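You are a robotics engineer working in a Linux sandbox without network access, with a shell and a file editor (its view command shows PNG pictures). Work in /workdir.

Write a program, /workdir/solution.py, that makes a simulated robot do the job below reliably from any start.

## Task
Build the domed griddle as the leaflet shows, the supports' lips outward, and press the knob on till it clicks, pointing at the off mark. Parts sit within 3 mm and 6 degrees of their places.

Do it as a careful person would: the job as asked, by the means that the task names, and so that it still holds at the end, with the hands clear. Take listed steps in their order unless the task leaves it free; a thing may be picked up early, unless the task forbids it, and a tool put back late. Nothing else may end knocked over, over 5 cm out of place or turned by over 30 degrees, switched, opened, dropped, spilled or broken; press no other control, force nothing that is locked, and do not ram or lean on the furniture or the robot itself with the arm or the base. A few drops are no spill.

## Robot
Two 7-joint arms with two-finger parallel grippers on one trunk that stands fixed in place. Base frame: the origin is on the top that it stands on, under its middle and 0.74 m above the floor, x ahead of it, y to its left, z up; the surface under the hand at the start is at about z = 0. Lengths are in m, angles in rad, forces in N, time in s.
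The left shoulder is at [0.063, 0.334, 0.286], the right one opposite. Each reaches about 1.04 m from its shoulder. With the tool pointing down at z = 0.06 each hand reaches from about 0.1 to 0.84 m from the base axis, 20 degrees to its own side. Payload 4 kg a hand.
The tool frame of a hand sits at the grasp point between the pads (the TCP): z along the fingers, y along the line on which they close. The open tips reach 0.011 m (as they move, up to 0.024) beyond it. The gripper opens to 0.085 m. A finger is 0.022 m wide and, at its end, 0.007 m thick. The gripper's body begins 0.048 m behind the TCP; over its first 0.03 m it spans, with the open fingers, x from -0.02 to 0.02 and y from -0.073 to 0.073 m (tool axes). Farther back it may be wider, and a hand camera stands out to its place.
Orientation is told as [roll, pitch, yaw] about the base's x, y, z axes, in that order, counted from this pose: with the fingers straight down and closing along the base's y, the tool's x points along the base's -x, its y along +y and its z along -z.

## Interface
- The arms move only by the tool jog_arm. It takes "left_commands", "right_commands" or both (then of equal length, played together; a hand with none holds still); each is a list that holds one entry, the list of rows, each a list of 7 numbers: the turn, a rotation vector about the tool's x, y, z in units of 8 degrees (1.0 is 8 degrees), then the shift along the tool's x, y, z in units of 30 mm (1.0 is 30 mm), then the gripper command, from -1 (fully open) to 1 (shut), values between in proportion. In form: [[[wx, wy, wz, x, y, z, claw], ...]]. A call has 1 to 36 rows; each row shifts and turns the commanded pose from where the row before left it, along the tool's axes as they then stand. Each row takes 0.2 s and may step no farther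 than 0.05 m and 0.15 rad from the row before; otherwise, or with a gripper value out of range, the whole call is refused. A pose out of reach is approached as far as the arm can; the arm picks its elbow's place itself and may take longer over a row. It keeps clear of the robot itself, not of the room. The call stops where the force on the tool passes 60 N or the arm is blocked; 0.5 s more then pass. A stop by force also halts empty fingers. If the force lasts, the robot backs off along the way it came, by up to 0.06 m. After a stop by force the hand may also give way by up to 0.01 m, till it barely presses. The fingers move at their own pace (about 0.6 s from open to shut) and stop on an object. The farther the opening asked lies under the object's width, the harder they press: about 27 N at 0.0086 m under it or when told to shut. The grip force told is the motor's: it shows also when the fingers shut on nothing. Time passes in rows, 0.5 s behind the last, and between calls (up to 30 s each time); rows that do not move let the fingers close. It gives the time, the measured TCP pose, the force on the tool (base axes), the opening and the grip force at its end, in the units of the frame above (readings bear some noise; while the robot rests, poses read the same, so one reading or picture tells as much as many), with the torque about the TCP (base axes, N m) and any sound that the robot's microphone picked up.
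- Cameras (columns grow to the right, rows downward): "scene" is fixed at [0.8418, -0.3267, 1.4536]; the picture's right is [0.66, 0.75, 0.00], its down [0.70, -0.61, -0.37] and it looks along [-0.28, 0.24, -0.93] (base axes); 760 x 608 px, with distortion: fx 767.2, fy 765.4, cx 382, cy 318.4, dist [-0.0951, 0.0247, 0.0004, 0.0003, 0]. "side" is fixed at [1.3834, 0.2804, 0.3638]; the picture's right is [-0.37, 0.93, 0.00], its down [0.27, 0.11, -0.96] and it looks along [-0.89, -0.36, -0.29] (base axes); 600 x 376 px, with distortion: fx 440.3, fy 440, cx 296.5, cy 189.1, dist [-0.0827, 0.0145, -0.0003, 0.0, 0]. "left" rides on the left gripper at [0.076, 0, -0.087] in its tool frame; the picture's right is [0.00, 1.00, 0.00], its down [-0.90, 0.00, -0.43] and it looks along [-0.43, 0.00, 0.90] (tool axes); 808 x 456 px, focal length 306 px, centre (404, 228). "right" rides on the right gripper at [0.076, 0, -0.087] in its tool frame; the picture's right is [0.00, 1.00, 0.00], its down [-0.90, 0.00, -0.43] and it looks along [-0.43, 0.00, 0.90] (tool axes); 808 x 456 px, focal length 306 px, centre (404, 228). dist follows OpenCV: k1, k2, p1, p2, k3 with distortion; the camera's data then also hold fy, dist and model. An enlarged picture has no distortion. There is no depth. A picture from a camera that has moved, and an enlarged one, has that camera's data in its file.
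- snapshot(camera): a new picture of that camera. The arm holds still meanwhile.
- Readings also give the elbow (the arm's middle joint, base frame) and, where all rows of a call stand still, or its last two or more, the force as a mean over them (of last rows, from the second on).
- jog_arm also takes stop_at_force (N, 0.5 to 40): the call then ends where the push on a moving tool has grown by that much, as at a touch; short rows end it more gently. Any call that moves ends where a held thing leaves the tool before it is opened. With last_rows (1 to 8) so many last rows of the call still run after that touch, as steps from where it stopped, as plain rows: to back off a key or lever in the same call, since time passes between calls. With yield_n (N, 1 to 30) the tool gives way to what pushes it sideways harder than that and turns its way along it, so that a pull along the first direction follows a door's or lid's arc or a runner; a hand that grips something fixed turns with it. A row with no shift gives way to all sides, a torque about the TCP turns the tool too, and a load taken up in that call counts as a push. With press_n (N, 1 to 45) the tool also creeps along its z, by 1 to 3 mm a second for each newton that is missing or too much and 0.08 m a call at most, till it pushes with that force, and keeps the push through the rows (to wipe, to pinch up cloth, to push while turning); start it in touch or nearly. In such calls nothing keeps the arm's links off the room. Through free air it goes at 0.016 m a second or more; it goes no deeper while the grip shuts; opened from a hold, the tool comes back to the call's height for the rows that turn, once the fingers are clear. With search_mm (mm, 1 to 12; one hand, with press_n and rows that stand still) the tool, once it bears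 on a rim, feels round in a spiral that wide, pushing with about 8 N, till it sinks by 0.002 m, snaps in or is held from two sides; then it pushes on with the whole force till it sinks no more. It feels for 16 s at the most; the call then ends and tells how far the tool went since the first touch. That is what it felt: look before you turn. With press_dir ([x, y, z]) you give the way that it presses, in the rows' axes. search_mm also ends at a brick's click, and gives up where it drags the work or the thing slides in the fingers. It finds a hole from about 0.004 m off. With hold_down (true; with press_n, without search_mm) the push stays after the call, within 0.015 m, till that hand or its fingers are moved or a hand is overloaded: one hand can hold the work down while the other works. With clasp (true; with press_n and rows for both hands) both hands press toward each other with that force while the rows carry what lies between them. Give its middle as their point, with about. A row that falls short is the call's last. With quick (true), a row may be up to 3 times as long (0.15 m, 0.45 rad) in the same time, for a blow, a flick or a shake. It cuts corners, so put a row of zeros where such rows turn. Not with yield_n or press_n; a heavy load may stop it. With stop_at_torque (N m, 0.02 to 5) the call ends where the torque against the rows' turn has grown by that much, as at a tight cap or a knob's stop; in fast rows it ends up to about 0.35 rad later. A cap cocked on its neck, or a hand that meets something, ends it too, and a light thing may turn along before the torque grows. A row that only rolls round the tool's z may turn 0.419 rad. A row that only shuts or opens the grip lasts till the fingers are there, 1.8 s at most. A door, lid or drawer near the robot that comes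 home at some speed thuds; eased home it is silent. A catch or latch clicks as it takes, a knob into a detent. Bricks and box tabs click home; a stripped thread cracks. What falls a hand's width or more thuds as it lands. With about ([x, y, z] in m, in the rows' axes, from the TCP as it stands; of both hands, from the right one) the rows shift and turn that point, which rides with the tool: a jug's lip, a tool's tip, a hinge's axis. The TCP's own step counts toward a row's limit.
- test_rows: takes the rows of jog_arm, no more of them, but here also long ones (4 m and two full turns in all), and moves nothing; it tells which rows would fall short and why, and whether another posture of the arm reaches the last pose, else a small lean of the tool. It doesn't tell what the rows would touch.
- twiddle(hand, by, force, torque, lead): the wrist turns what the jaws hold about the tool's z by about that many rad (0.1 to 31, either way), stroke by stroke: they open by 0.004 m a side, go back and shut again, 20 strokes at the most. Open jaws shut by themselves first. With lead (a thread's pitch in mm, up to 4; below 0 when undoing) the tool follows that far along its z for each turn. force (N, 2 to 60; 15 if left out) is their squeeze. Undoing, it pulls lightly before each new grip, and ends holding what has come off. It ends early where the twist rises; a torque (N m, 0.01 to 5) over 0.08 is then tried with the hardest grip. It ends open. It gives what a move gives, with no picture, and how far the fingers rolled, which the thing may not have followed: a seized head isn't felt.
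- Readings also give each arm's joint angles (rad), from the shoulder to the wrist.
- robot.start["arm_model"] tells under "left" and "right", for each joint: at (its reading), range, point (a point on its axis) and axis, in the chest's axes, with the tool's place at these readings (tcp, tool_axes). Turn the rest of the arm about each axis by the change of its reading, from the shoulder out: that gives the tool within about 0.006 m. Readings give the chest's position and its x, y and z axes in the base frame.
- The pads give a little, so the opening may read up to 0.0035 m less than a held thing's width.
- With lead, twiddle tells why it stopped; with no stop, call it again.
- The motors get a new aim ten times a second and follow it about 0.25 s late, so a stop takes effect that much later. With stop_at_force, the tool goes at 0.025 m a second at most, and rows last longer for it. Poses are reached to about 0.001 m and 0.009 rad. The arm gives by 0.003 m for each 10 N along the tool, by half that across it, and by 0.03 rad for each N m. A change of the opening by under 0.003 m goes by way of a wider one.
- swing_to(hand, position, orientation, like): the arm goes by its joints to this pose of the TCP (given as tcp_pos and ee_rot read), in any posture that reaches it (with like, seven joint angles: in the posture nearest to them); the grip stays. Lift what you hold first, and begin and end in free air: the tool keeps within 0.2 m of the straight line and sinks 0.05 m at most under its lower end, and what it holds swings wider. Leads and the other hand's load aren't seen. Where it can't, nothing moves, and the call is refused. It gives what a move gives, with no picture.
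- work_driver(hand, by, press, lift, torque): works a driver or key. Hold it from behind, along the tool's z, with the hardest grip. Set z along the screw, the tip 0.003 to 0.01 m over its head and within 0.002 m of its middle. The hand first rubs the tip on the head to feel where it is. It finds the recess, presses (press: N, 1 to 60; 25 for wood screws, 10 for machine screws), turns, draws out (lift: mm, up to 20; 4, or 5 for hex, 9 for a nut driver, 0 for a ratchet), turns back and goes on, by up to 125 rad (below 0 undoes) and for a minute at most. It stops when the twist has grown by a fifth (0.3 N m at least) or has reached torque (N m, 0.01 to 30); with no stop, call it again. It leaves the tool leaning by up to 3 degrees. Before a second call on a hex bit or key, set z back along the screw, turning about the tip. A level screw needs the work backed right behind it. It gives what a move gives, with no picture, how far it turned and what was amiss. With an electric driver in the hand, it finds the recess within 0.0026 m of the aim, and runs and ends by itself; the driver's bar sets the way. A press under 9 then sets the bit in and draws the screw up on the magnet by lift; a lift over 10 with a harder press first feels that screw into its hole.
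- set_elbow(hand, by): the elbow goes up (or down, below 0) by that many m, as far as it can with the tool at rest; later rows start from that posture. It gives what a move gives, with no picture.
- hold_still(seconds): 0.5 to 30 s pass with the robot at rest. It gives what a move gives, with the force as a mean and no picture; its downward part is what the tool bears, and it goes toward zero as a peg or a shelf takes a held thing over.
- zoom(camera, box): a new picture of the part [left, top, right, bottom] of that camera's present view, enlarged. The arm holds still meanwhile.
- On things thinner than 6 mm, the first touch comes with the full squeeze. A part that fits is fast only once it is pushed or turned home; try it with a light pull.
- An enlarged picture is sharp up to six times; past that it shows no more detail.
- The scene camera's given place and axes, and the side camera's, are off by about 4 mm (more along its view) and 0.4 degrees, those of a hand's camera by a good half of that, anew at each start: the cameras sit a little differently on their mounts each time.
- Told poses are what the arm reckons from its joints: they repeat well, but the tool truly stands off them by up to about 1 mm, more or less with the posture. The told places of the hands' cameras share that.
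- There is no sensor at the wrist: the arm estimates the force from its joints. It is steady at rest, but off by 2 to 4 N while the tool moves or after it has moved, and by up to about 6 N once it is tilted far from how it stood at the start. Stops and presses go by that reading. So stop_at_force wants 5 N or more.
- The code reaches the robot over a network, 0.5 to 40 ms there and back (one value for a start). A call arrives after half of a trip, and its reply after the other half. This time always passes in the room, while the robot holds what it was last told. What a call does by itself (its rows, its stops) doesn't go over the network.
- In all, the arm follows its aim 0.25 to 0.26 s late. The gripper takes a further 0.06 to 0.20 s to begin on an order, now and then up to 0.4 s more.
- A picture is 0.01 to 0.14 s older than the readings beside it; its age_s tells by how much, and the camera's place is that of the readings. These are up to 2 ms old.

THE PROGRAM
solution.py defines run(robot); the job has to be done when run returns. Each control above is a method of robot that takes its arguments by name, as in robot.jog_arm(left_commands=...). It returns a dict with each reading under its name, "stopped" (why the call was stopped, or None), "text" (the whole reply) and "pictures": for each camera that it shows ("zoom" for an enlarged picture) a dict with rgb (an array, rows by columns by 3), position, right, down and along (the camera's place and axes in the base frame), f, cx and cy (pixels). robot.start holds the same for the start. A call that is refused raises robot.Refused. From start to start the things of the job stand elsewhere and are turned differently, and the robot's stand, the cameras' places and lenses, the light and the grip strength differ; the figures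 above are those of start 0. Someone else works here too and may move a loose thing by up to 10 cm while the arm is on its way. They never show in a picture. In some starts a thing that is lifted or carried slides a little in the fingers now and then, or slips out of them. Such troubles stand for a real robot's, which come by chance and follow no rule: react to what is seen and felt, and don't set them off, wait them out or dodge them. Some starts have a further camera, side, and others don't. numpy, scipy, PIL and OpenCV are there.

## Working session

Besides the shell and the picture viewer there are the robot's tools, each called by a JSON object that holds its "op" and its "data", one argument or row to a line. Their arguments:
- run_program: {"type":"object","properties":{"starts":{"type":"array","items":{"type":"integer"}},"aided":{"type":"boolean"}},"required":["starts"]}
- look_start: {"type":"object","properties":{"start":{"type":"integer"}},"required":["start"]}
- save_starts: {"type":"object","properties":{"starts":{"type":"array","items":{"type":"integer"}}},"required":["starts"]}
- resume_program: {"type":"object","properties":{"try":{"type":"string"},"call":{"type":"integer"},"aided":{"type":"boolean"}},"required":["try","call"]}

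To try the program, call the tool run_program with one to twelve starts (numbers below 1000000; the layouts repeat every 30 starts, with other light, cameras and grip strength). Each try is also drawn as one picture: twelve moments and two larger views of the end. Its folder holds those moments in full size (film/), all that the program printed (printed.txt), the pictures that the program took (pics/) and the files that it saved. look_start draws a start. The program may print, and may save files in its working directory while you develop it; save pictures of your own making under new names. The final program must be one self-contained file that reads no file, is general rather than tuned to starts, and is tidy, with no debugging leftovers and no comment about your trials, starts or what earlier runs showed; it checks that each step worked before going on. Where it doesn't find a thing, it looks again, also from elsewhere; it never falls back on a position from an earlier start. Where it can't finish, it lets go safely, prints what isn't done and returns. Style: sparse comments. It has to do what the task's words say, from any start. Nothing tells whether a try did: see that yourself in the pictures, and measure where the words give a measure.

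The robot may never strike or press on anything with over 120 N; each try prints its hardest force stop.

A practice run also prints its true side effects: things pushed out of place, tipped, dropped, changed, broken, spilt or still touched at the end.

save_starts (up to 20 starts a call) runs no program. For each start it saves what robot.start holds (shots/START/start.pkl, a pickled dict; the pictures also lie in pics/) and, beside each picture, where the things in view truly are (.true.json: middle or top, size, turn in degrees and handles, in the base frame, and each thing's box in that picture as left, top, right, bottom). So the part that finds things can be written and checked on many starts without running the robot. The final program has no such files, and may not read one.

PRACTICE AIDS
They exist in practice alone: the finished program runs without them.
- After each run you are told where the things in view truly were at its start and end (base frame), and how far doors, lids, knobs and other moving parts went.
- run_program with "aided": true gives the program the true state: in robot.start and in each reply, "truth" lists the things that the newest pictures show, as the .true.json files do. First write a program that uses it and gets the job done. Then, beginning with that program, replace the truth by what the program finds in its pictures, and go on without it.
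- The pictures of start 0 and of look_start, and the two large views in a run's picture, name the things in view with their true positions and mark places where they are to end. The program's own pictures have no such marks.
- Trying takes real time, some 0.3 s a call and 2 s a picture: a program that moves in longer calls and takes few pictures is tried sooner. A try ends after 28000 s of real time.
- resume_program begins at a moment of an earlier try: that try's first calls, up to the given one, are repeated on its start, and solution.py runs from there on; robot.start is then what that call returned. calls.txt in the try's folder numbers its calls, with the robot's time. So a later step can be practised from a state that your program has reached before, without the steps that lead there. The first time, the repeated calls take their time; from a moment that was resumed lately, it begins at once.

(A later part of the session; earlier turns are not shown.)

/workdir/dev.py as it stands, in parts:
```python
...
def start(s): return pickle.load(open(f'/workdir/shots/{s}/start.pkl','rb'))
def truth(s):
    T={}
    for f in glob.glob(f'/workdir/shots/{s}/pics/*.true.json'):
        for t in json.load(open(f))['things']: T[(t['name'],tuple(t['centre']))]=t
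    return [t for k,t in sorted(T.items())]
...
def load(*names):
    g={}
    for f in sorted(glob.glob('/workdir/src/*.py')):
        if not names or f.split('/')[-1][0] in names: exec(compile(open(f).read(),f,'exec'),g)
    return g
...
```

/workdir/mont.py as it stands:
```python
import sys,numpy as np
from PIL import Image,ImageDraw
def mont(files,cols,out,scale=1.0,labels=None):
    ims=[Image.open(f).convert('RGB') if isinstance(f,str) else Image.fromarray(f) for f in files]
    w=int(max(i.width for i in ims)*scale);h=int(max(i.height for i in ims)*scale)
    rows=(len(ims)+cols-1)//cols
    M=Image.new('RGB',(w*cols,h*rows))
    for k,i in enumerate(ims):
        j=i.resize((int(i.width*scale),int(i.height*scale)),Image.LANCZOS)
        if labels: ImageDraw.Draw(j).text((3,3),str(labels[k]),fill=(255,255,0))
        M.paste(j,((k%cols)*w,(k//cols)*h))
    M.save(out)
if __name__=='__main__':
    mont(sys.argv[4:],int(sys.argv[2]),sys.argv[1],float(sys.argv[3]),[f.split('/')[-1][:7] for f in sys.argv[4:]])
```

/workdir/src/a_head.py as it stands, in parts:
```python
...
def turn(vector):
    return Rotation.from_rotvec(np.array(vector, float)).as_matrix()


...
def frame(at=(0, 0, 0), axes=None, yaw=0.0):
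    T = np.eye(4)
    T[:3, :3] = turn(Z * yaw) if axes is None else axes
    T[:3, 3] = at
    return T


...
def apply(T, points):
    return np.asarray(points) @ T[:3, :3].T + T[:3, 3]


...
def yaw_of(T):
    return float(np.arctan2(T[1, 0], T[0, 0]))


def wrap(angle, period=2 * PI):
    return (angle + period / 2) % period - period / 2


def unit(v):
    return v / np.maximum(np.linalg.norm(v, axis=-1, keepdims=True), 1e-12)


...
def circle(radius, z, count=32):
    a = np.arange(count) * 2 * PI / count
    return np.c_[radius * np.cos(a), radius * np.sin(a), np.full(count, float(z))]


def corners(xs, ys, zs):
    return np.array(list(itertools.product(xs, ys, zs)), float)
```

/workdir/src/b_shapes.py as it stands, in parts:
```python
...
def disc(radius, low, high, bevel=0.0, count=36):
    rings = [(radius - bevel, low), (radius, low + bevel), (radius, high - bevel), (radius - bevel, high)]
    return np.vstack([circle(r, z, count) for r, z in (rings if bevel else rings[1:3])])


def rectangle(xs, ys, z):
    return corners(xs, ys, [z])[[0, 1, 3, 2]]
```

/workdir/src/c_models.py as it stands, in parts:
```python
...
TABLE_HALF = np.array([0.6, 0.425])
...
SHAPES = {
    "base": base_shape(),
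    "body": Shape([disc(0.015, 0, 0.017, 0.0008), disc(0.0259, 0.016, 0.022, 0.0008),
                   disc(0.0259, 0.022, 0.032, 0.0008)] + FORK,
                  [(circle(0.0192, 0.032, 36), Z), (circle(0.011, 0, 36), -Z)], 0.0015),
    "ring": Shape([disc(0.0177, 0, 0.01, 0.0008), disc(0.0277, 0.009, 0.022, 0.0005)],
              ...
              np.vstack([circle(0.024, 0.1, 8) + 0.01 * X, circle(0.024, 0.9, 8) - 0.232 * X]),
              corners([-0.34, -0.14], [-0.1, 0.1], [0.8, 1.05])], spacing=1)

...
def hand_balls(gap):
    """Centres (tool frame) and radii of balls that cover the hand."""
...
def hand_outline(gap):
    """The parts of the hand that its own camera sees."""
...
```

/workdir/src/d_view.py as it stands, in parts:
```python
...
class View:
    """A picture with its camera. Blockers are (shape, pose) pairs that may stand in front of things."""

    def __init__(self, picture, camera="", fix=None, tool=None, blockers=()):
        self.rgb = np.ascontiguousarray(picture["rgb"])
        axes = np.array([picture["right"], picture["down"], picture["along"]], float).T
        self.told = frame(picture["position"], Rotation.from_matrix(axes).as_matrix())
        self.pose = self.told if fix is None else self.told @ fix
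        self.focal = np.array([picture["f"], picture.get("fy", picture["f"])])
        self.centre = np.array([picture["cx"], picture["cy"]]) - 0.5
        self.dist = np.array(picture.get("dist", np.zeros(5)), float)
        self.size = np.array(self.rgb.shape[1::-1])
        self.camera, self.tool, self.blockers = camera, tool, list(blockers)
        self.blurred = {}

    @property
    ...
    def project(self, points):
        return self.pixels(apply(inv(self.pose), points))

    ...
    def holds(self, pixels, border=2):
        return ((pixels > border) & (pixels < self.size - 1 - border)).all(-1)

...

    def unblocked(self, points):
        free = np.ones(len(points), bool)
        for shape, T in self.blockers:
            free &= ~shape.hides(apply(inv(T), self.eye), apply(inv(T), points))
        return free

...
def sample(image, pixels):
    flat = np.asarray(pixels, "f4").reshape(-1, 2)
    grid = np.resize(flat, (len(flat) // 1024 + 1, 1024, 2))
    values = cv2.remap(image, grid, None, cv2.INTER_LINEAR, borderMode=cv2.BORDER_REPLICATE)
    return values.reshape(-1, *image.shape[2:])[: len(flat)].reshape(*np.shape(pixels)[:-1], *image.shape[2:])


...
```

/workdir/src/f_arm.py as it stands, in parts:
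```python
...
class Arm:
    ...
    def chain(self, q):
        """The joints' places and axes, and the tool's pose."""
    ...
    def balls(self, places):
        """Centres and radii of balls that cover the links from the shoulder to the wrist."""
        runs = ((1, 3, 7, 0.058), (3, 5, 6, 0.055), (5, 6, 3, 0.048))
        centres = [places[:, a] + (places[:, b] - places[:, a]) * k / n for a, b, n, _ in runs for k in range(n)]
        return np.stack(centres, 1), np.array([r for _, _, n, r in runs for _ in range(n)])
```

View /workdir/v/a.png

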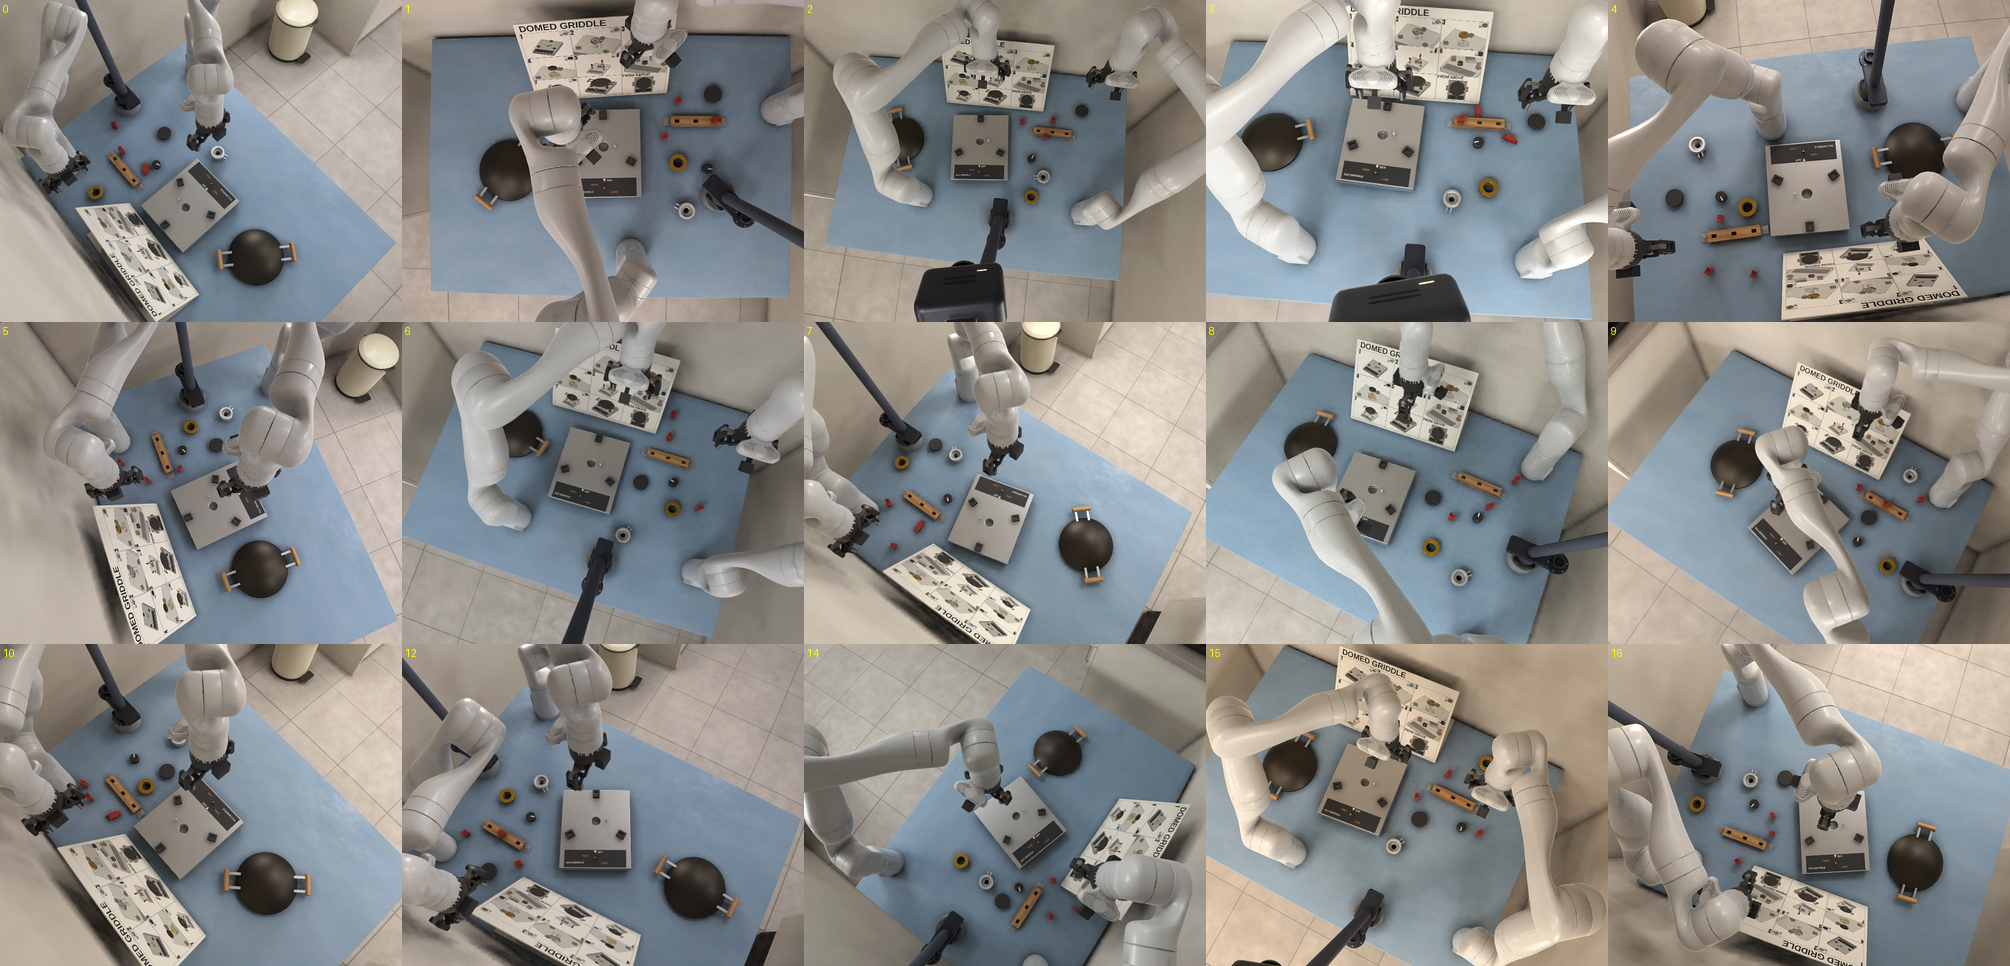

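View /workdir/v/b.png

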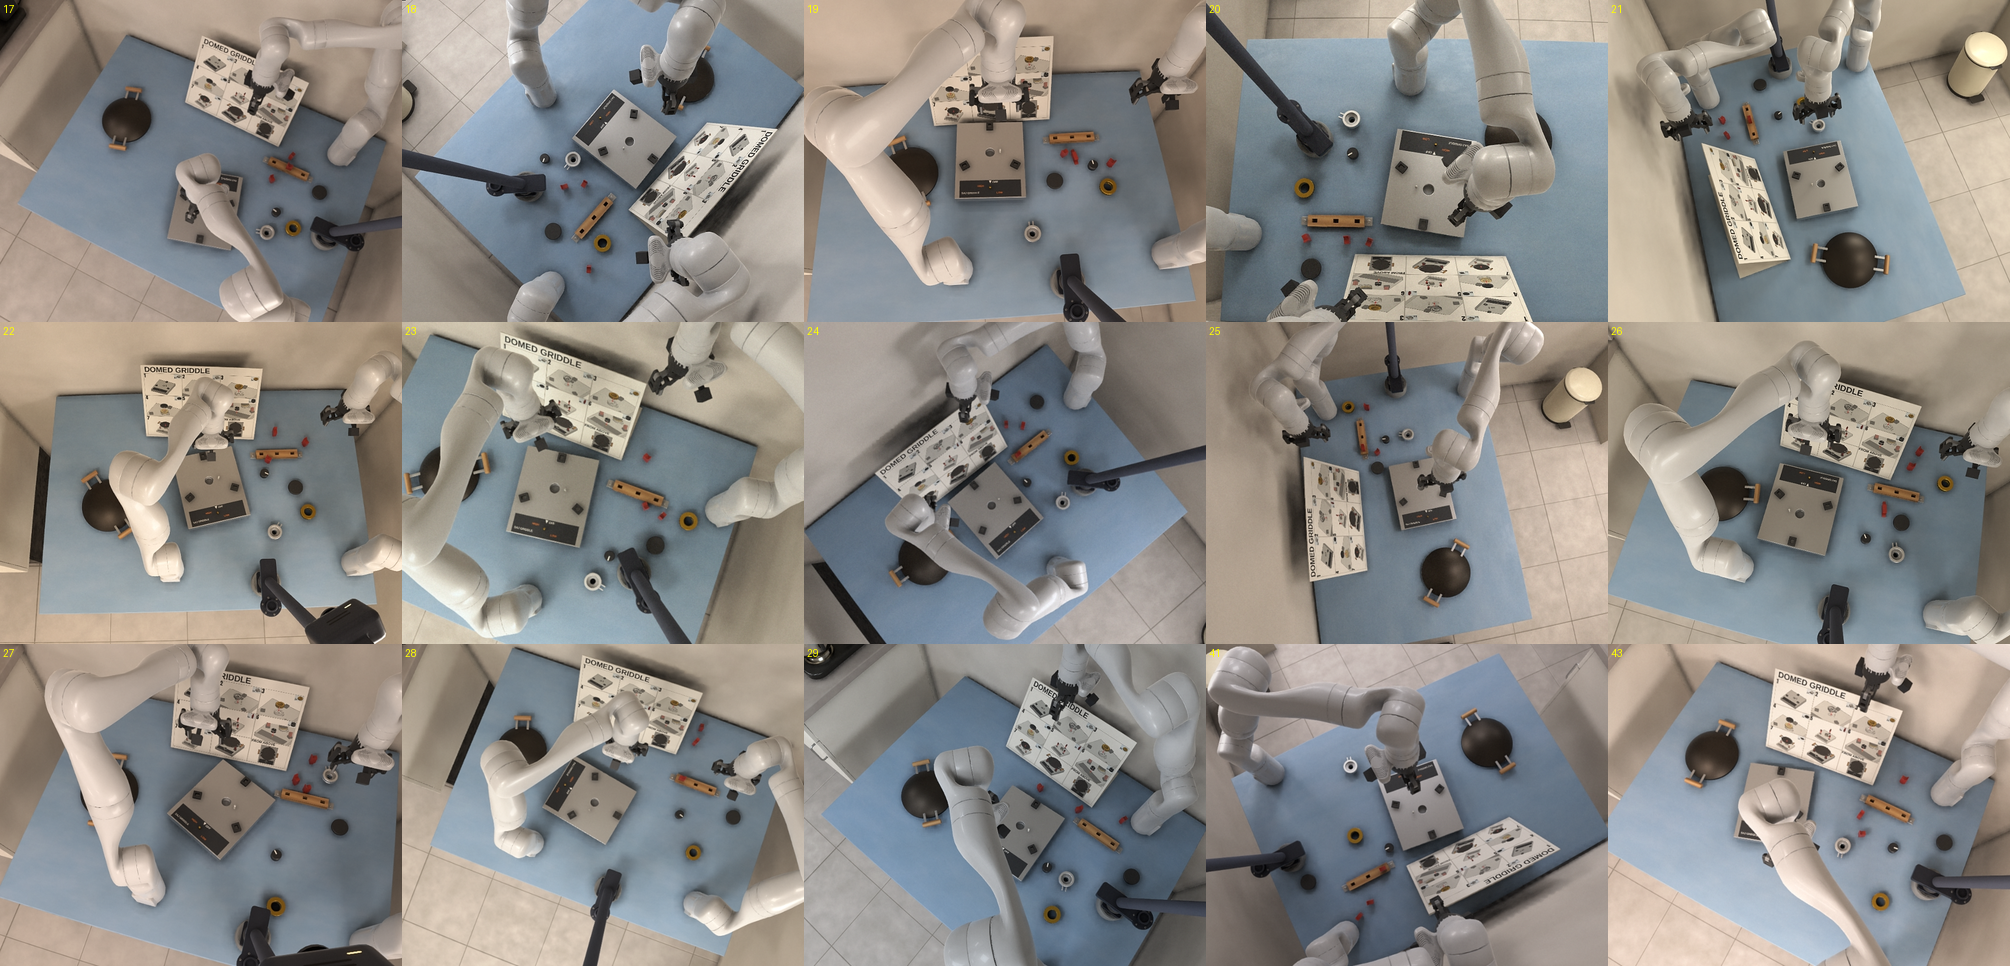

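```bash
cd /workdir && python3 - <<'EOF'
import re
s=open('src/d_view.py').read()
s=s.replace('''    """A picture with its camera. Blockers are (shape, pose) pairs that may stand in front of things."""

    def __init__(self, picture, camera="", fix=None, tool=None, blockers=()):''','''    """A picture with its camera. Blockers are (shape, pose) pairs that may stand in front of things."""

    def __init__(self, picture, fix=None, tool=None):''')
s=s.replace('''        self.camera, self.tool, self.blockers = camera, tool, list(blockers)
        self.blurred = {}
''','''        self.clear = np.ones(self.rgb.shape[:2], "u1")
        self.tool, self.blockers, self.blurred, self.colours = tool, [], {}, {}
''')
s=s.replace('''    def unblocked(self, points):
        free = np.ones(len(points), bool)
''','''    def draw(self, image, solids, value, shrink=1):
        for solid in solids:
            local = apply(inv(self.pose), solid)
            local = local[local[:, 2] > 0.015]
            if len(local) > 2:
                pixels = (self.pixels(local).clip(-3e4, 3e4) + 0.5) / shrink - 0.5
                cv2.fillConvexPoly(image, cv2.convexHull(np.int32(16 * pixels)), value, shift=4)
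        return image

    def unblocked(self, points):
        free = sample(self.clear, self.project(points)) > 0
''')
open('src/d_view.py','w').write(s)
EOF
cat > src/e_find.py <<'EOF'
# ---------------------------------------------------------------- finding things by colour

# Mean and spread of red over green, blue over green and brightness (logarithms), counted from the table's.
COLOURS = {
    "blue": ((0.0, 0.0, -0.1), (0.06, 0.06, 0.45)),
    "pale": ((0.17, -0.16, 0.1), (0.06, 0.07, 0.3)),
    "dark": ((0.18, -0.16, -1.0), (0.08, 0.09, 0.3)),
    "red": ((0.9, -0.15, -0.9), (0.25, 0.12, 0.4)),
    "brass": ((0.4, -1.05, -0.35), (0.12, 0.25, 0.45)),
    "wood": ((0.42, -0.48, -0.2), (0.08, 0.1, 0.35)),
}


def tints(rgb):
    red, green, blue = cv2.split(np.log(cv2.GaussianBlur(rgb, (3, 3), 0).astype("f4") + 8))
    return cv2.merge([red - green, blue - green, green])


def table_tint(view):
    """The table's tint in a wide picture, or None if too little of it shows."""
    seen = tints(view.rgb)[::3, ::3][view.clear[::3, ::3] > 0]
    seen = seen[seen[:, 2] > np.percentile(seen[:, 2], 90) - 0.9]
    blue = seen[:, 1] - seen[:, 0]
    low, high = np.percentile(blue, [8, 96])
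    return np.median(seen[blue > high - 0.13], 0) if high - low > 0.25 else None


def sort_colours(view, table):
    """Gives each pixel a vote from -1 to 1 for each colour."""
    tint = tints(view.rgb) - table
    odds = [1 / (1 + (((tint - np.float32(mean)) / np.float32(spread)) ** 2).sum(-1) / 6) ** 4
            for mean, spread in COLOURS.values()]
    total = sum(odds) + 1e-12
    view.colours = {name: 2 * p / total - 1 for name, p in zip(COLOURS, odds)}


def votes(views, colour, points):
    """The views' joint vote for that colour at the points; 0 where none sees them."""
    total, weights = 0, 0.03
    for view in views:
        pixels = view.project(points)
        weight = view.holds(pixels) * sample(view.clear, pixels) * unit(view.eye - points)[..., 2].clip(0) ** 3
        total, weights = total + weight * sample(view.colours[colour], pixels), weights + weight
    return np.float32(total / weights)


def patch(xs, ys, z, counts=(5, 5)):
    return corners(np.linspace(*xs, counts[0]), np.linspace(*ys, counts[1]), [z])


def border(half, z, count=8):
    return np.vstack([patch((-half[0], half[0]), (-half[1], half[1]), z, c) for c in ((count, 2), (2, count))])


def round_probes(colour, inner, outer, z):
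    return [(colour, 0.55, circle(inner, z, 12)), (colour, -0.3, circle(outer, z, 16)),
            ("blue", 0.15, circle(outer, z, 16))]


# For each kind: the turn after which it looks the same, and level patches as (colour, weight, points).
PROBES = {
    "table": (PI, [("blue", 0.25, border(TABLE_HALF - 0.012, 0, 16)), ("blue", 0.15, border(TABLE_HALF - 0.06, 0)),
                   ("blue", -0.3, border(TABLE_HALF + 0.012, 0, 16)), ("blue", -0.3, border(TABLE_HALF + 0.06, 0))]),
    "leaflet": (2 * PI, [("pale", 0.25, patch((-0.2, 0.2), (-0.088, -0.088), 0.018, (12, 1))),
                         ("blue", -0.25, patch((-0.2, 0.2), (-0.06, -0.06), 0.066, (12, 1))),
                         ("blue", -0.15, patch((-0.2, 0.2), (-0.02, -0.02), 0.135, (12, 1))),
                         ("blue", 0.15, patch((-0.2, 0.2), (-0.115, -0.115), 0, (12, 1))),
                         ("blue", 0.2, patch((-0.225, 0.225), (-0.095, -0.06), 0.03, (2, 4)))]),
    "base": (2 * PI, [("pale", 0.3, patch((-0.104, 0.104), (-0.062, 0.128), PLATE, (6, 6))),
                      ("dark", 0.25, patch((-0.09, 0.09), (-0.126, -0.086), PLATE, (8, 3))),
                      ("dark", 0.15, np.array([apply(T, 0.008 * X) for T in SOCKETS]) + 0.05 * Z),
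                      ("blue", 0.3, border(PLATE_HALF + 0.022, 0.02))]),
    "dome": (PI, [("dark", 0.45, circle(0.085, 0.025, 16)), ("blue", 0.25, circle(0.122, 0.005, 16)),
                  ("wood", 0.3, patch((-0.13, 0.13), (-0.026, 0.026), 0.025, (2, 5)))]),
    "rack": (PI, [("wood", 0.65, patch((-0.072, 0.072), (-0.01, 0.01), 0.016, (10, 2))),
                  ("wood", -0.35, border((0.092, 0.03), 0.016))]),
    "body": (0, round_probes("pale", 0.021, 0.04, 0.028)),
    "ring": (0, round_probes("brass", 0.021, 0.038, 0.02)),
    "cap": (0, round_probes("dark", 0.021, 0.038, 0.015)),
    "knob": (0, round_probes("dark", 0.009, 0.026, 0.017)),
    "support": (0, [("red", 1.0, circle(0.004, 0.025, 8))]),
}


def scan(kind, views, centre, half, cell, allowed=None, level=0.0, count=1):
    """The likeliest poses of a thing in a square round centre, as (score, pose), the best first."""
    period, probes = PROBES[kind]
    size = max(np.linalg.norm(points[:, :2], axis=1).max() for _, _, points in probes)
    pad, n = int(size / cell) + 2, 2 * int(half / cell) + 1
    steps = (np.arange(n + 2 * pad) - n // 2 - pad) * cell
    grid = corners([0], [0], [level]) + np.stack(np.meshgrid(centre[0] + steps, centre[1] + steps, [0]), -1)[:, :, 0]
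    maps = {}
    for colour, _, points in probes:
        if (colour, points[0, 2]) not in maps:
            maps[colour, points[0, 2]] = votes(views, colour, grid + points[0, 2] * Z)
    grid = grid[pad:-pad, pad:-pad]
    best, best_yaw = np.full((n, n), -1, "f4"), np.zeros((n, n))
    for yaw in np.linspace(0, period, int(period * size / cell / 1.5) + 1, endpoint=False):
        score = np.zeros((n, n), "f4")
        for colour, weight, points in probes:
            image = maps[colour, points[0, 2]]
            cells = np.round(points @ turn(-yaw * Z) / cell).astype(int) + pad
            score += weight / len(points) * sum(image[j:j + n, i:i + n] for i, j, _ in cells)
        if allowed:
            score[~allowed(grid, yaw)] = -1
        best_yaw[score > best] = yaw
        best = np.maximum(best, score)
    best = cv2.GaussianBlur(best, (3, 3), 0.6)
    found = []
    for _ in range(count):
        at = np.unravel_index(best.argmax(), best.shape)
        found.append((float(best[at]), frame(grid[at], yaw=best_yaw[at])))
        best[np.linalg.norm(grid - grid[at], axis=-1) < max(size, 0.032)] = -1
    return found


EOF
cat > t.py <<'EOF'
from dev import *
import time
g=load('a','b','c','d','e','f');globals().update(g)
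np.set_printoptions(precision=3,suppress=True,linewidth=170)
BALL=unit(corners((-1,0,1),(-1,0,1),(-1,0,1)))
def views_of(d):
    arms={h:Arm(d['arm_model'][h],d['chest position']) for h in HANDS}
    out=[]
    for c in ('scene','left','right'):
        v=View(d['pictures'][c]); sol=list(POLE.solids)
        for h,a in arms.items():
            pl,ax,T=a.chain(np.array(d[h+'_joint angles'])); C,R=a.balls(pl); T=T[0]
            sol.append(disc(0.062,0,0.3,count=12)+a.shoulder*[1,1,0])
            sol+=[c_+1.15*r*BALL for c_,r in zip(C[0],R)]
            if h==c: sol+=[apply(T,s) for s in hand_outline(d[h+'_finger_gap']).solids]
            else:
                C,R=hand_balls(d[h+'_finger_gap']); sol+=[c_+(r+0.012)*BALL for c_,r in zip(apply(T,C),R)]
        v.draw(v.clear,sol,0); t=table_tint(v)
        if t is not None: sort_colours(v,t); out.append(v)
        else: print('no table',c)
    return out
if __name__=='__main__':
    ims=[]
    pal=np.array([[0,0,255],[220,220,220],[30,30,30],[255,0,0],[255,255,0],[200,120,40]],'u1')
    for s in (0,3,8,24):
        for v in views_of(start(s)):
            a=v.rgb.copy(); a[v.clear==0]=a[v.clear==0]//2+np.array([0,100,0],'u1')
            b=pal[np.argmax(list(v.colours.values()),0)]
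            ims+=[cv2.resize(a,(640,420)),cv2.resize(b,(640,420))]
    mont(ims,6,'v/a.png',0.52)
EOF
python3 t.py
```

```text
(no output)
```

View /workdir/v/a.png

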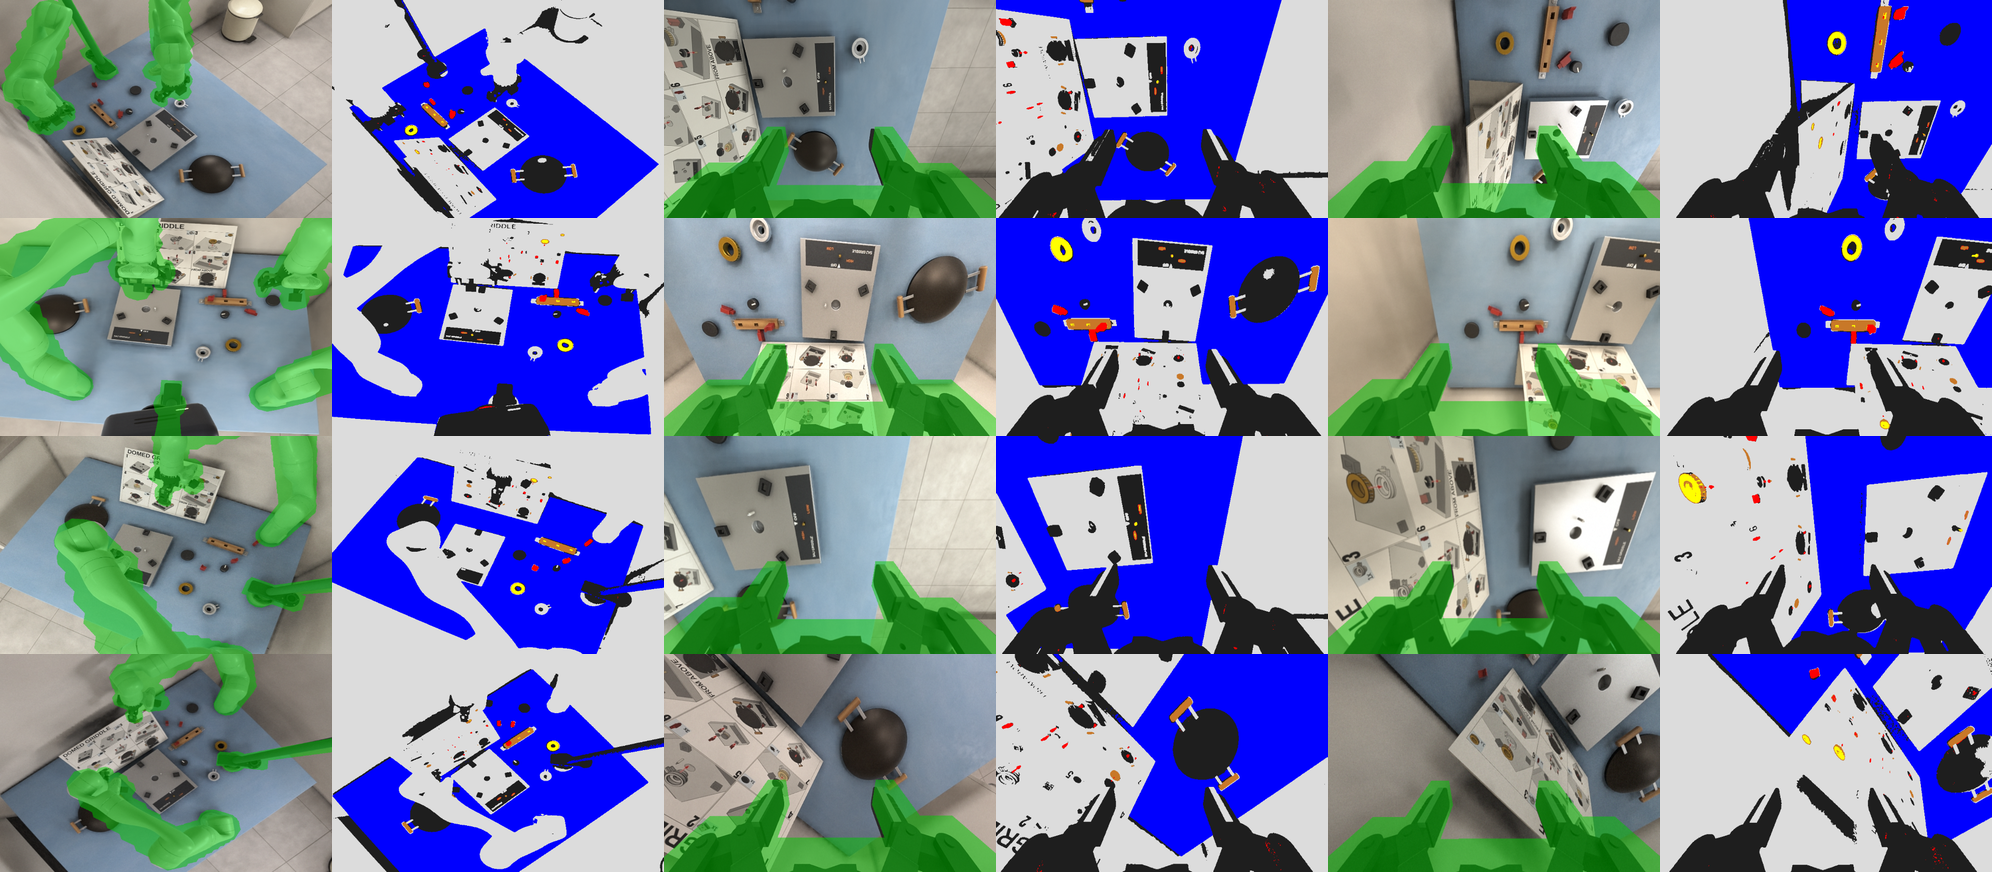

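```bash
cd /workdir && cat > t2.py <<'EOF'
from t import *
ims=[]
for s in (2,3,22,27):
    d=start(s); v=View(d['pictures']['scene']); im=v.rgb.copy()
    print(s,v.eye)
    for col,box in (((0,255,0),corners([-0.34,-0.14],[-.1,.1],[.8,1.05])),((255,0,0),corners([-0.25,-0.06],[-.12,.12],[.62,.78]))):
        for p in v.project(box): cv2.circle(im,tuple(np.int32(p)),3,col,-1)
    ims.append(im)
mont(ims,2,'v/a.png',1)
EOF
python3 t2.py
```

```text
2 [-0.034 -0.026  1.208]
3 [-0.112  0.002  1.156]
22 [-0.09   0.234  1.461]
27 [-0.128  0.111  1.142]
```

View /workdir/v/a.png

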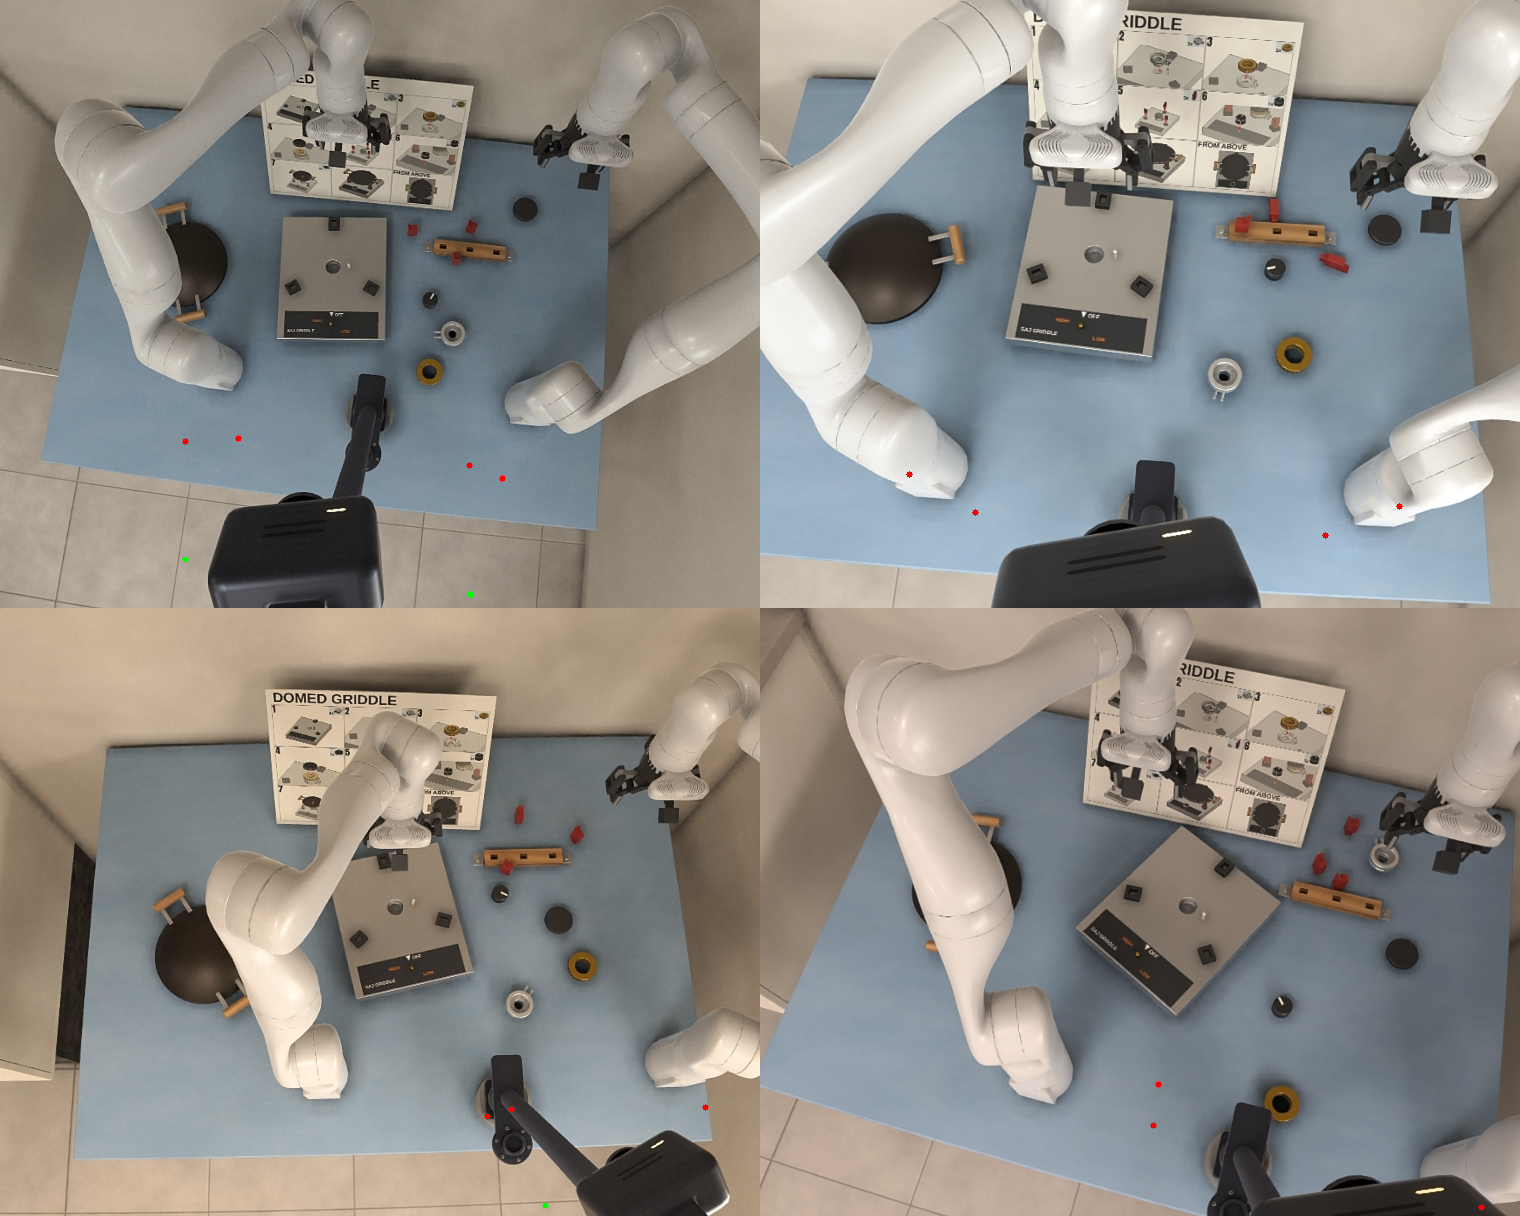

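```bash
cd /workdir && sed -i 's/corners(\[-0.34, -0.14\], \[-0.1, 0.1\], \[0.8, 1.05\])/corners([-0.3, -0.09], [-0.06, 0.06], [0.75, 0.95])/' src/c_models.py && cat > t2.py <<'EOF'
from t import *
from multiprocessing import Pool
def job(s):
    d=start(s); T=truth(s); V=views_of(d); t0=time.time(); o=f'{s:2d} '
    sc,tab=scan('table',V,(0.35,0),0.5,0.012)[0]
    def on(m):
        return lambda P,yaw: (np.abs(apply(inv(tab),P)[...,:2])<TABLE_HALF-m).all(-1)
    def err(k,F):
        es=[]
        for t in T:
            if t['name'].split()[-1]==k:
                c=np.array(t['centre']); y=np.radians(t['yaw'])
                if k=='body': c=c-0.007*np.array([np.cos(y),np.sin(y),0])
                es.append((np.linalg.norm(c[:2]-F[:2,3])*1e3,np.degrees(wrap(y-yaw_of(F),PROBES[k][0] or 1e-9))))
        return min(es) if es else (0,0)
    sc2,leaf=scan('leaflet',V,tab[:2,3],0.5,0.008,on(0.03))[0]
    L=inv(tab)@leaf
    o+=f'T{sc:.2f} L{sc2:.2f} e%2.0f,%3.0f rel{L[0,3]:5.2f},{L[1,3]:5.2f},{np.degrees(yaw_of(L)):4.0f}|'%err('leaflet',leaf)
    for v in V: v.draw(v.clear,[apply(leaf,x) for x in SHAPES['leaflet'].solids],0)
    for k in ('base','dome','rack'):
        r=scan(k,V,tab[:2,3],0.66,0.006,on(0.03),count=2)
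        o+=f' {k[:2]} {r[0][0]:.2f}/{r[1][0]:.2f} %2.0f,%3.0f|'%err(k,r[0][1])
        if k!='rack':
            for v in V: v.draw(v.clear,[apply(r[0][1],x) for x in SHAPES[k].solids],0)
    for k in ('body','ring','cap','knob','support'):
        r=scan(k,V,tab[:2,3],0.7,0.004,on(0.0),count=4 if k=='support' else 2)
        o+=f' {k[:2]} '+'/'.join(f'{x[0]:.2f}'[1:] for x in r)+' '+','.join('%.0f'%err(k,x[1])[0] for x in r[:-1])
    return o+f' {time.time()-t0:.1f}s'
cv2.setNumThreads(1)
with Pool(2) as p:
    for o in p.imap(job,STARTS): print(o)
EOF
OMP_NUM_THREADS=1 OPENBLAS_NUM_THREADS=1 python3 t2.py
```

```text
 0 T0.42 L0.76 e 4, -0 rel 0.02,-0.32, 175| ba 0.64/0.14  3,  2| do 0.53/0.11  6,  0| ra 0.53/0.21  0,  0| bo .57/.42 3 ri .83/.22 3 ca .71/.21 1 kn .49/.46 1 su .95/.91/.90/.00 5,1,7 1.4s
 1 T0.57 L0.83 e 2,  1 rel 0.02,-0.32,-176| ba 0.74/0.16  4,  1| do 0.56/0.09  4,  1| ra 0.62/0.20  0,  0| bo .80/.26 9 ri .88/.21 7 ca .88/.29 9 kn .66/.53 11 su .97/.91/.88/.00 7,4,7 1.4s
 2 T0.60 L0.84 e 2, -2 rel-0.03,-0.33,-177| ba 0.80/0.24  3, -1| do 0.34/0.11  6, -3| ra 0.71/0.22  0,  0| bo .79/.30 6 ri .87/.23 5 ca .85/.23 3 kn .78/.52 4 su .98/.93/.93/.00 4,1,2 1.4s
 3 T0.35 L0.70 e 7,  5 rel-0.08,-0.31, 174| ba 0.71/0.11  2, -1| do 0.58/0.14 12, -7| ra 0.67/0.22  0,  0| bo .70/.35 3 ri .90/.23 2 ca .86/.23 1 kn .76/.53 3 su .98/.94/.93/.00 2,1,2 1.4s
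 4 T0.40 L0.79 e 7, -5 rel 0.07,-0.33,-177| ba 0.74/0.19  7, -2| do 0.42/0.10 15,  0| ra 0.57/0.21  0,  0| bo .69/.37 9 ri .84/.24 6 ca .81/.22 9 kn .79/.50 9 su .96/.94/.88/.00 4,2,7 1.4s
 5 T0.34 L0.87 e 3,  3 rel 0.09,-0.33, 176| ba 0.64/0.13  3,  0| do 0.59/0.12  7, -0| ra 0.69/0.24  0,  0| bo .77/.33 10 ri .89/.25 7 ca .54/.25 4 kn .73/.43 5 su .95/.79/.42/.00 4,6,12 1.5s
 6 T0.58 L0.86 e 4, -3 rel 0.01,-0.32,-177| ba 0.78/0.21  4,  2| do 0.43/0.12  4, -3| ra 0.74/0.21  0,  0| bo .74/.29 2 ri .89/.23 2 ca .80/.23 3 kn .79/.51 1 su .96/.96/.88/.00 2,3,2 1.4s
 7 T0.44 L0.83 e12,  1 rel 0.05,-0.34, 179| ba 0.69/0.17  6, -0| do 0.66/0.09 10, -0| ra 0.64/0.22  0,  0| bo .65/.34 7 ri .86/.22 5 ca .77/.21 5 kn .51/.47 252 su .98/.96/.91/.00 4,4,2 1.4s
 8 T0.52 L0.83 e 2,  1 rel 0.07,-0.31,-178| ba 0.61/0.22  7, -1| do 0.51/0.09  6,  1| ra 0.77/0.21  0,  0| bo .84/.25 7 ri .90/.22 7 ca .86/.23 4 kn .73/.52 6 su .96/.96/.90/.00 8,5,5 1.4s
 9 T0.53 L0.78 e11, -1 rel 0.01,-0.31,-177| ba 0.62/0.14  4, -2| do 0.50/0.11 21,  3| ra 0.56/0.20  0,  0| bo .76/.36 13 ri .74/.24 11 ca .76/.24 12 kn .72/.50 16 su .96/.96/.77/.00 14,12,7 1.4s
10 T0.33 L0.81 e11,  1 rel 0.03,-0.33, 176| ba 0.56/0.17  6, -0| do 0.53/0.10 10, -1| ra 0.46/0.21  0,  0| bo .28/.27 664 ri .70/.21 11 ca .68/.25 11 kn .79/.47 14 su .98/.41/.37/.00 2,6,3 1.5s
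12 T0.33 L0.83 e 4, -2 rel 0.07,-0.31,-176| ba 0.73/0.18  4,  2| do 0.64/0.10  4, -2| ra 0.56/0.21  0,  0| bo .71/.41 8 ri .88/.22 11 ca .79/.20 3 kn .65/.48 5 su .96/.95/.89/.00 8,3,5 1.5s
14 T0.55 L0.82 e 1,  1 rel-0.06, 0.30,  -2| ba 0.70/0.11  2, -2| do 0.63/0.09  6,  1| ra 0.70/0.22  0,  0| bo .71/.30 12 ri .73/.22 10 ca .83/.23 12 kn .61/.54 4 su .91/.70/.63/.00 5,4,4 1.5s
15 T0.44 L0.75 e 5,  2 rel 0.04,-0.33, 179| ba 0.79/0.23  5,  2| do 0.44/0.11  6,  0| ra 0.77/0.21  0,  0| bo .81/.30 9 ri .90/.23 4 ca .81/.23 4 kn .76/.51 7 su .84/.80/.77/.00 5,7,8 1.4s
16 T0.42 L0.84 e 5,  3 rel-0.02,-0.34, 177| ba 0.75/0.23  1,  1| do 0.60/0.10  3,  1| ra 0.62/0.21  0,  0| bo .80/.39 12 ri .87/.23 7 ca .58/.23 2 kn .68/.45 4 su .90/.89/.88/.00 4,4,5 1.4s
17 T0.57 L0.81 e 5, -2 rel 0.00,-0.32, 180| ba 0.63/0.13  4, -2| do 0.68/0.09 16,  2| ra 0.58/0.21  0,  0| bo .79/.25 11 ri .86/.22 11 ca .85/.22 11 kn .75/.52 13 su .96/.93/.90/.00 10,14,11 1.4s
18 T0.45 L0.72 e 2,  1 rel 0.02,-0.32, 177| ba 0.73/0.15  5,  2| do 0.60/0.10  6, -1| ra 0.70/0.21  0,  0| bo .77/.35 10 ri .86/.22 7 ca .84/.22 7 kn .70/.53 9 su .92/.90/.86/.00 9,9,5 1.3s
19 T0.48 L0.62 e185, 93 rel 0.04,-0.14,  88| ba 0.28/0.18  7,  4| do 0.45/0.13 14,  2| ra 0.67/0.22  0,  0| bo .81/.50 8 ri .89/.23 3 ca .78/.23 4 kn .73/.49 2 su .94/.91/.91/.00 6,2,5 1.3s
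20 T0.40 L0.81 e 6,  0 rel-0.02,-0.33, 180| ba 0.66/0.13  4, -2| do 0.58/0.10  6,  1| ra 0.72/0.21  0,  0| bo .78/.35 4 ri .92/.24 6 ca .75/.25 7 kn .78/.57 4 su .95/.87/.78/.00 7,6,4 1.3s
21 T0.37 L0.82 e 5,  1 rel 0.08,-0.24,-178| ba 0.69/0.17  5, -1| do 0.64/0.10  3, -1| ra 0.61/0.21  0,  0| bo .53/.32 0 ri .27/.26 407 ca .84/.27 8 kn .81/.50 9 su .95/.86/.83/.00 3,3,9 1.3s
22 T0.67 L0.72 e 6,  2 rel 0.01,-0.33, 175| ba 0.74/0.22  7,  0| do 0.62/0.10 13, -0| ra 0.48/0.22  0,  0| bo .80/.28 12 ri .91/.23 16 ca .69/.24 10 kn .66/.49 8 su .90/.89/.67/.00 8,10,4 1.3s
23 T0.32 L0.75 e 4, -1 rel 0.02,-0.33, 180| ba 0.74/0.15  9,  0| do 0.42/0.11  3, -0| ra 0.75/0.22  0,  0| bo .80/.35 6 ri .90/.26 5 ca .85/.28 5 kn .63/.52 7 su .94/.94/.86/.00 6,3,5 1.3s
24 T0.48 L0.71 e 6,  0 rel-0.01,-0.31, 180| ba 0.62/0.14  4,  2| do 0.63/0.11  2, -1| ra 0.62/0.21  0,  0| bo .82/.42 9 ri .83/.23 12 ca .83/.22 12 kn .73/.53 11 su .94/.87/.31/.00 12,10,3 1.3s
25 T0.45 L0.87 e12,  3 rel-0.08, 0.29,  -4| ba 0.66/0.16  1, -1| do 0.64/0.11  3, -1| ra 0.61/0.21  0,  0| bo .62/.35 9 ri .84/.23 9 ca .73/.22 6 kn .58/.47 8 su .96/.92/.87/.00 9,6,4 1.3s
26 T0.42 L0.84 e 3, -2 rel-0.05,-0.30, 177| ba 0.80/0.25  4, -2| do 0.40/0.14  9, -2| ra 0.70/0.21  0,  0| bo .80/.36 7 ri .81/.23 1 ca .79/.23 1 kn .80/.51 4 su .95/.89/.76/.00 4,2,4 1.4s
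27 T0.45 L0.83 e 5,  1 rel 0.01,-0.33, 179| ba 0.75/0.27  5, -0| do 0.33/0.12 13,  2| ra 0.71/0.22  0,  0| bo .71/.34 2 ri .69/.23 6 ca .78/.22 1 kn .77/.54 6 su .90/.90/.89/.00 1,2,4 1.3s
28 T0.67 L0.80 e 8, -1 rel 0.04,-0.32,-177| ba 0.77/0.28  6,  1| do 0.37/0.11 25, -9| ra 0.54/0.21  0,  0| bo .77/.30 3 ri .87/.22 8 ca .85/.24 4 kn .72/.53 4 su .95/.92/.88/.00 6,5,6 1.4s
29 T0.49 L0.83 e 5,  1 rel 0.00,-0.32, 177| ba 0.76/0.14  4,  1| do 0.56/0.10 11,  0| ra 0.77/0.24  0,  0| bo .82/.33 9 ri .90/.24 8 ca .85/.24 9 kn .78/.52 9 su .96/.91/.86/.00 9,7,4 1.3s
41 T0.58 L0.76 e 2,  1 rel 0.05,-0.28, 176| ba 0.65/0.12  4,  2| do 0.59/0.10  7, -1| ra 0.57/0.21  0,  0| bo .77/.33 2 ri .88/.22 1 ca .83/.22 3 kn .66/.49 2 su .92/.89/.88/.00 2,2,6 1.4s
43 T0.53 L0.79 e 5,  2 rel 0.02,-0.28,-178| ba 0.64/0.20  5, -0| do 0.66/0.11  5,  1| ra 0.74/0.21  0,  0| bo .71/.28 2 ri .89/.26 3 ca .87/.27 4 kn .74/.53 4 su .96/.96/.91/.00 4,8,3 1.4s
```

```bash
cd /workdir && cat > t2.py <<'EOF'
from t import *
ims=[]
for s in STARTS:
    d=start(s); T=truth(s); V=views_of(d)
    sc,tab=scan('table',V,(0.35,0),0.5,0.012)[0]
    L=one(T,'leaflet'); F=frame([*L['centre'][:2],0],yaw=np.radians(L['yaw']))
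    if (inv(tab)@F)[1,3]<0: tab=tab@frame(yaw=PI)
    xs=np.arange(-.8,.8,.004); ys=np.arange(.6,-.6,-.004)
    P=apply(tab,np.stack([*np.meshgrid(xs,ys),np.zeros((len(ys),len(xs)))],-1))
    v=votes(V,'blue',P); im=np.repeat(np.uint8(128+120*v)[...,None],3,2)
    px=lambda p:np.int32((apply(inv(tab),p)[...,:2]-[-.8,.6])/[.004,-.004])
    cv2.polylines(im,[px(apply(tab,rectangle([-.6,.6],[-.425,.425],0)))],True,(255,0,0))
    cv2.polylines(im,[px(apply(F,rectangle([-.21,.21],[-.097,.097],0)))],True,(0,255,0))
    for h in HANDS:
        a=Arm(d['arm_model'][h],d['chest position']); pl,_,TT=a.chain(np.array(d[h+'_joint angles'])); C,R=a.balls(pl)
        for c,r in zip(C[0],R): cv2.circle(im,tuple(px(c)),int(r/.004),(255,160,0))
        C,R=hand_balls(.085)
        for c,r in zip(apply(TT[0],C),R): cv2.circle(im,tuple(px(c)),int(r/.004),(0,200,255))
    ims.append(im)
mont(ims,5,'v/a.png',1,STARTS)
EOF
python3 t2.py
```

```text
(no output)
```

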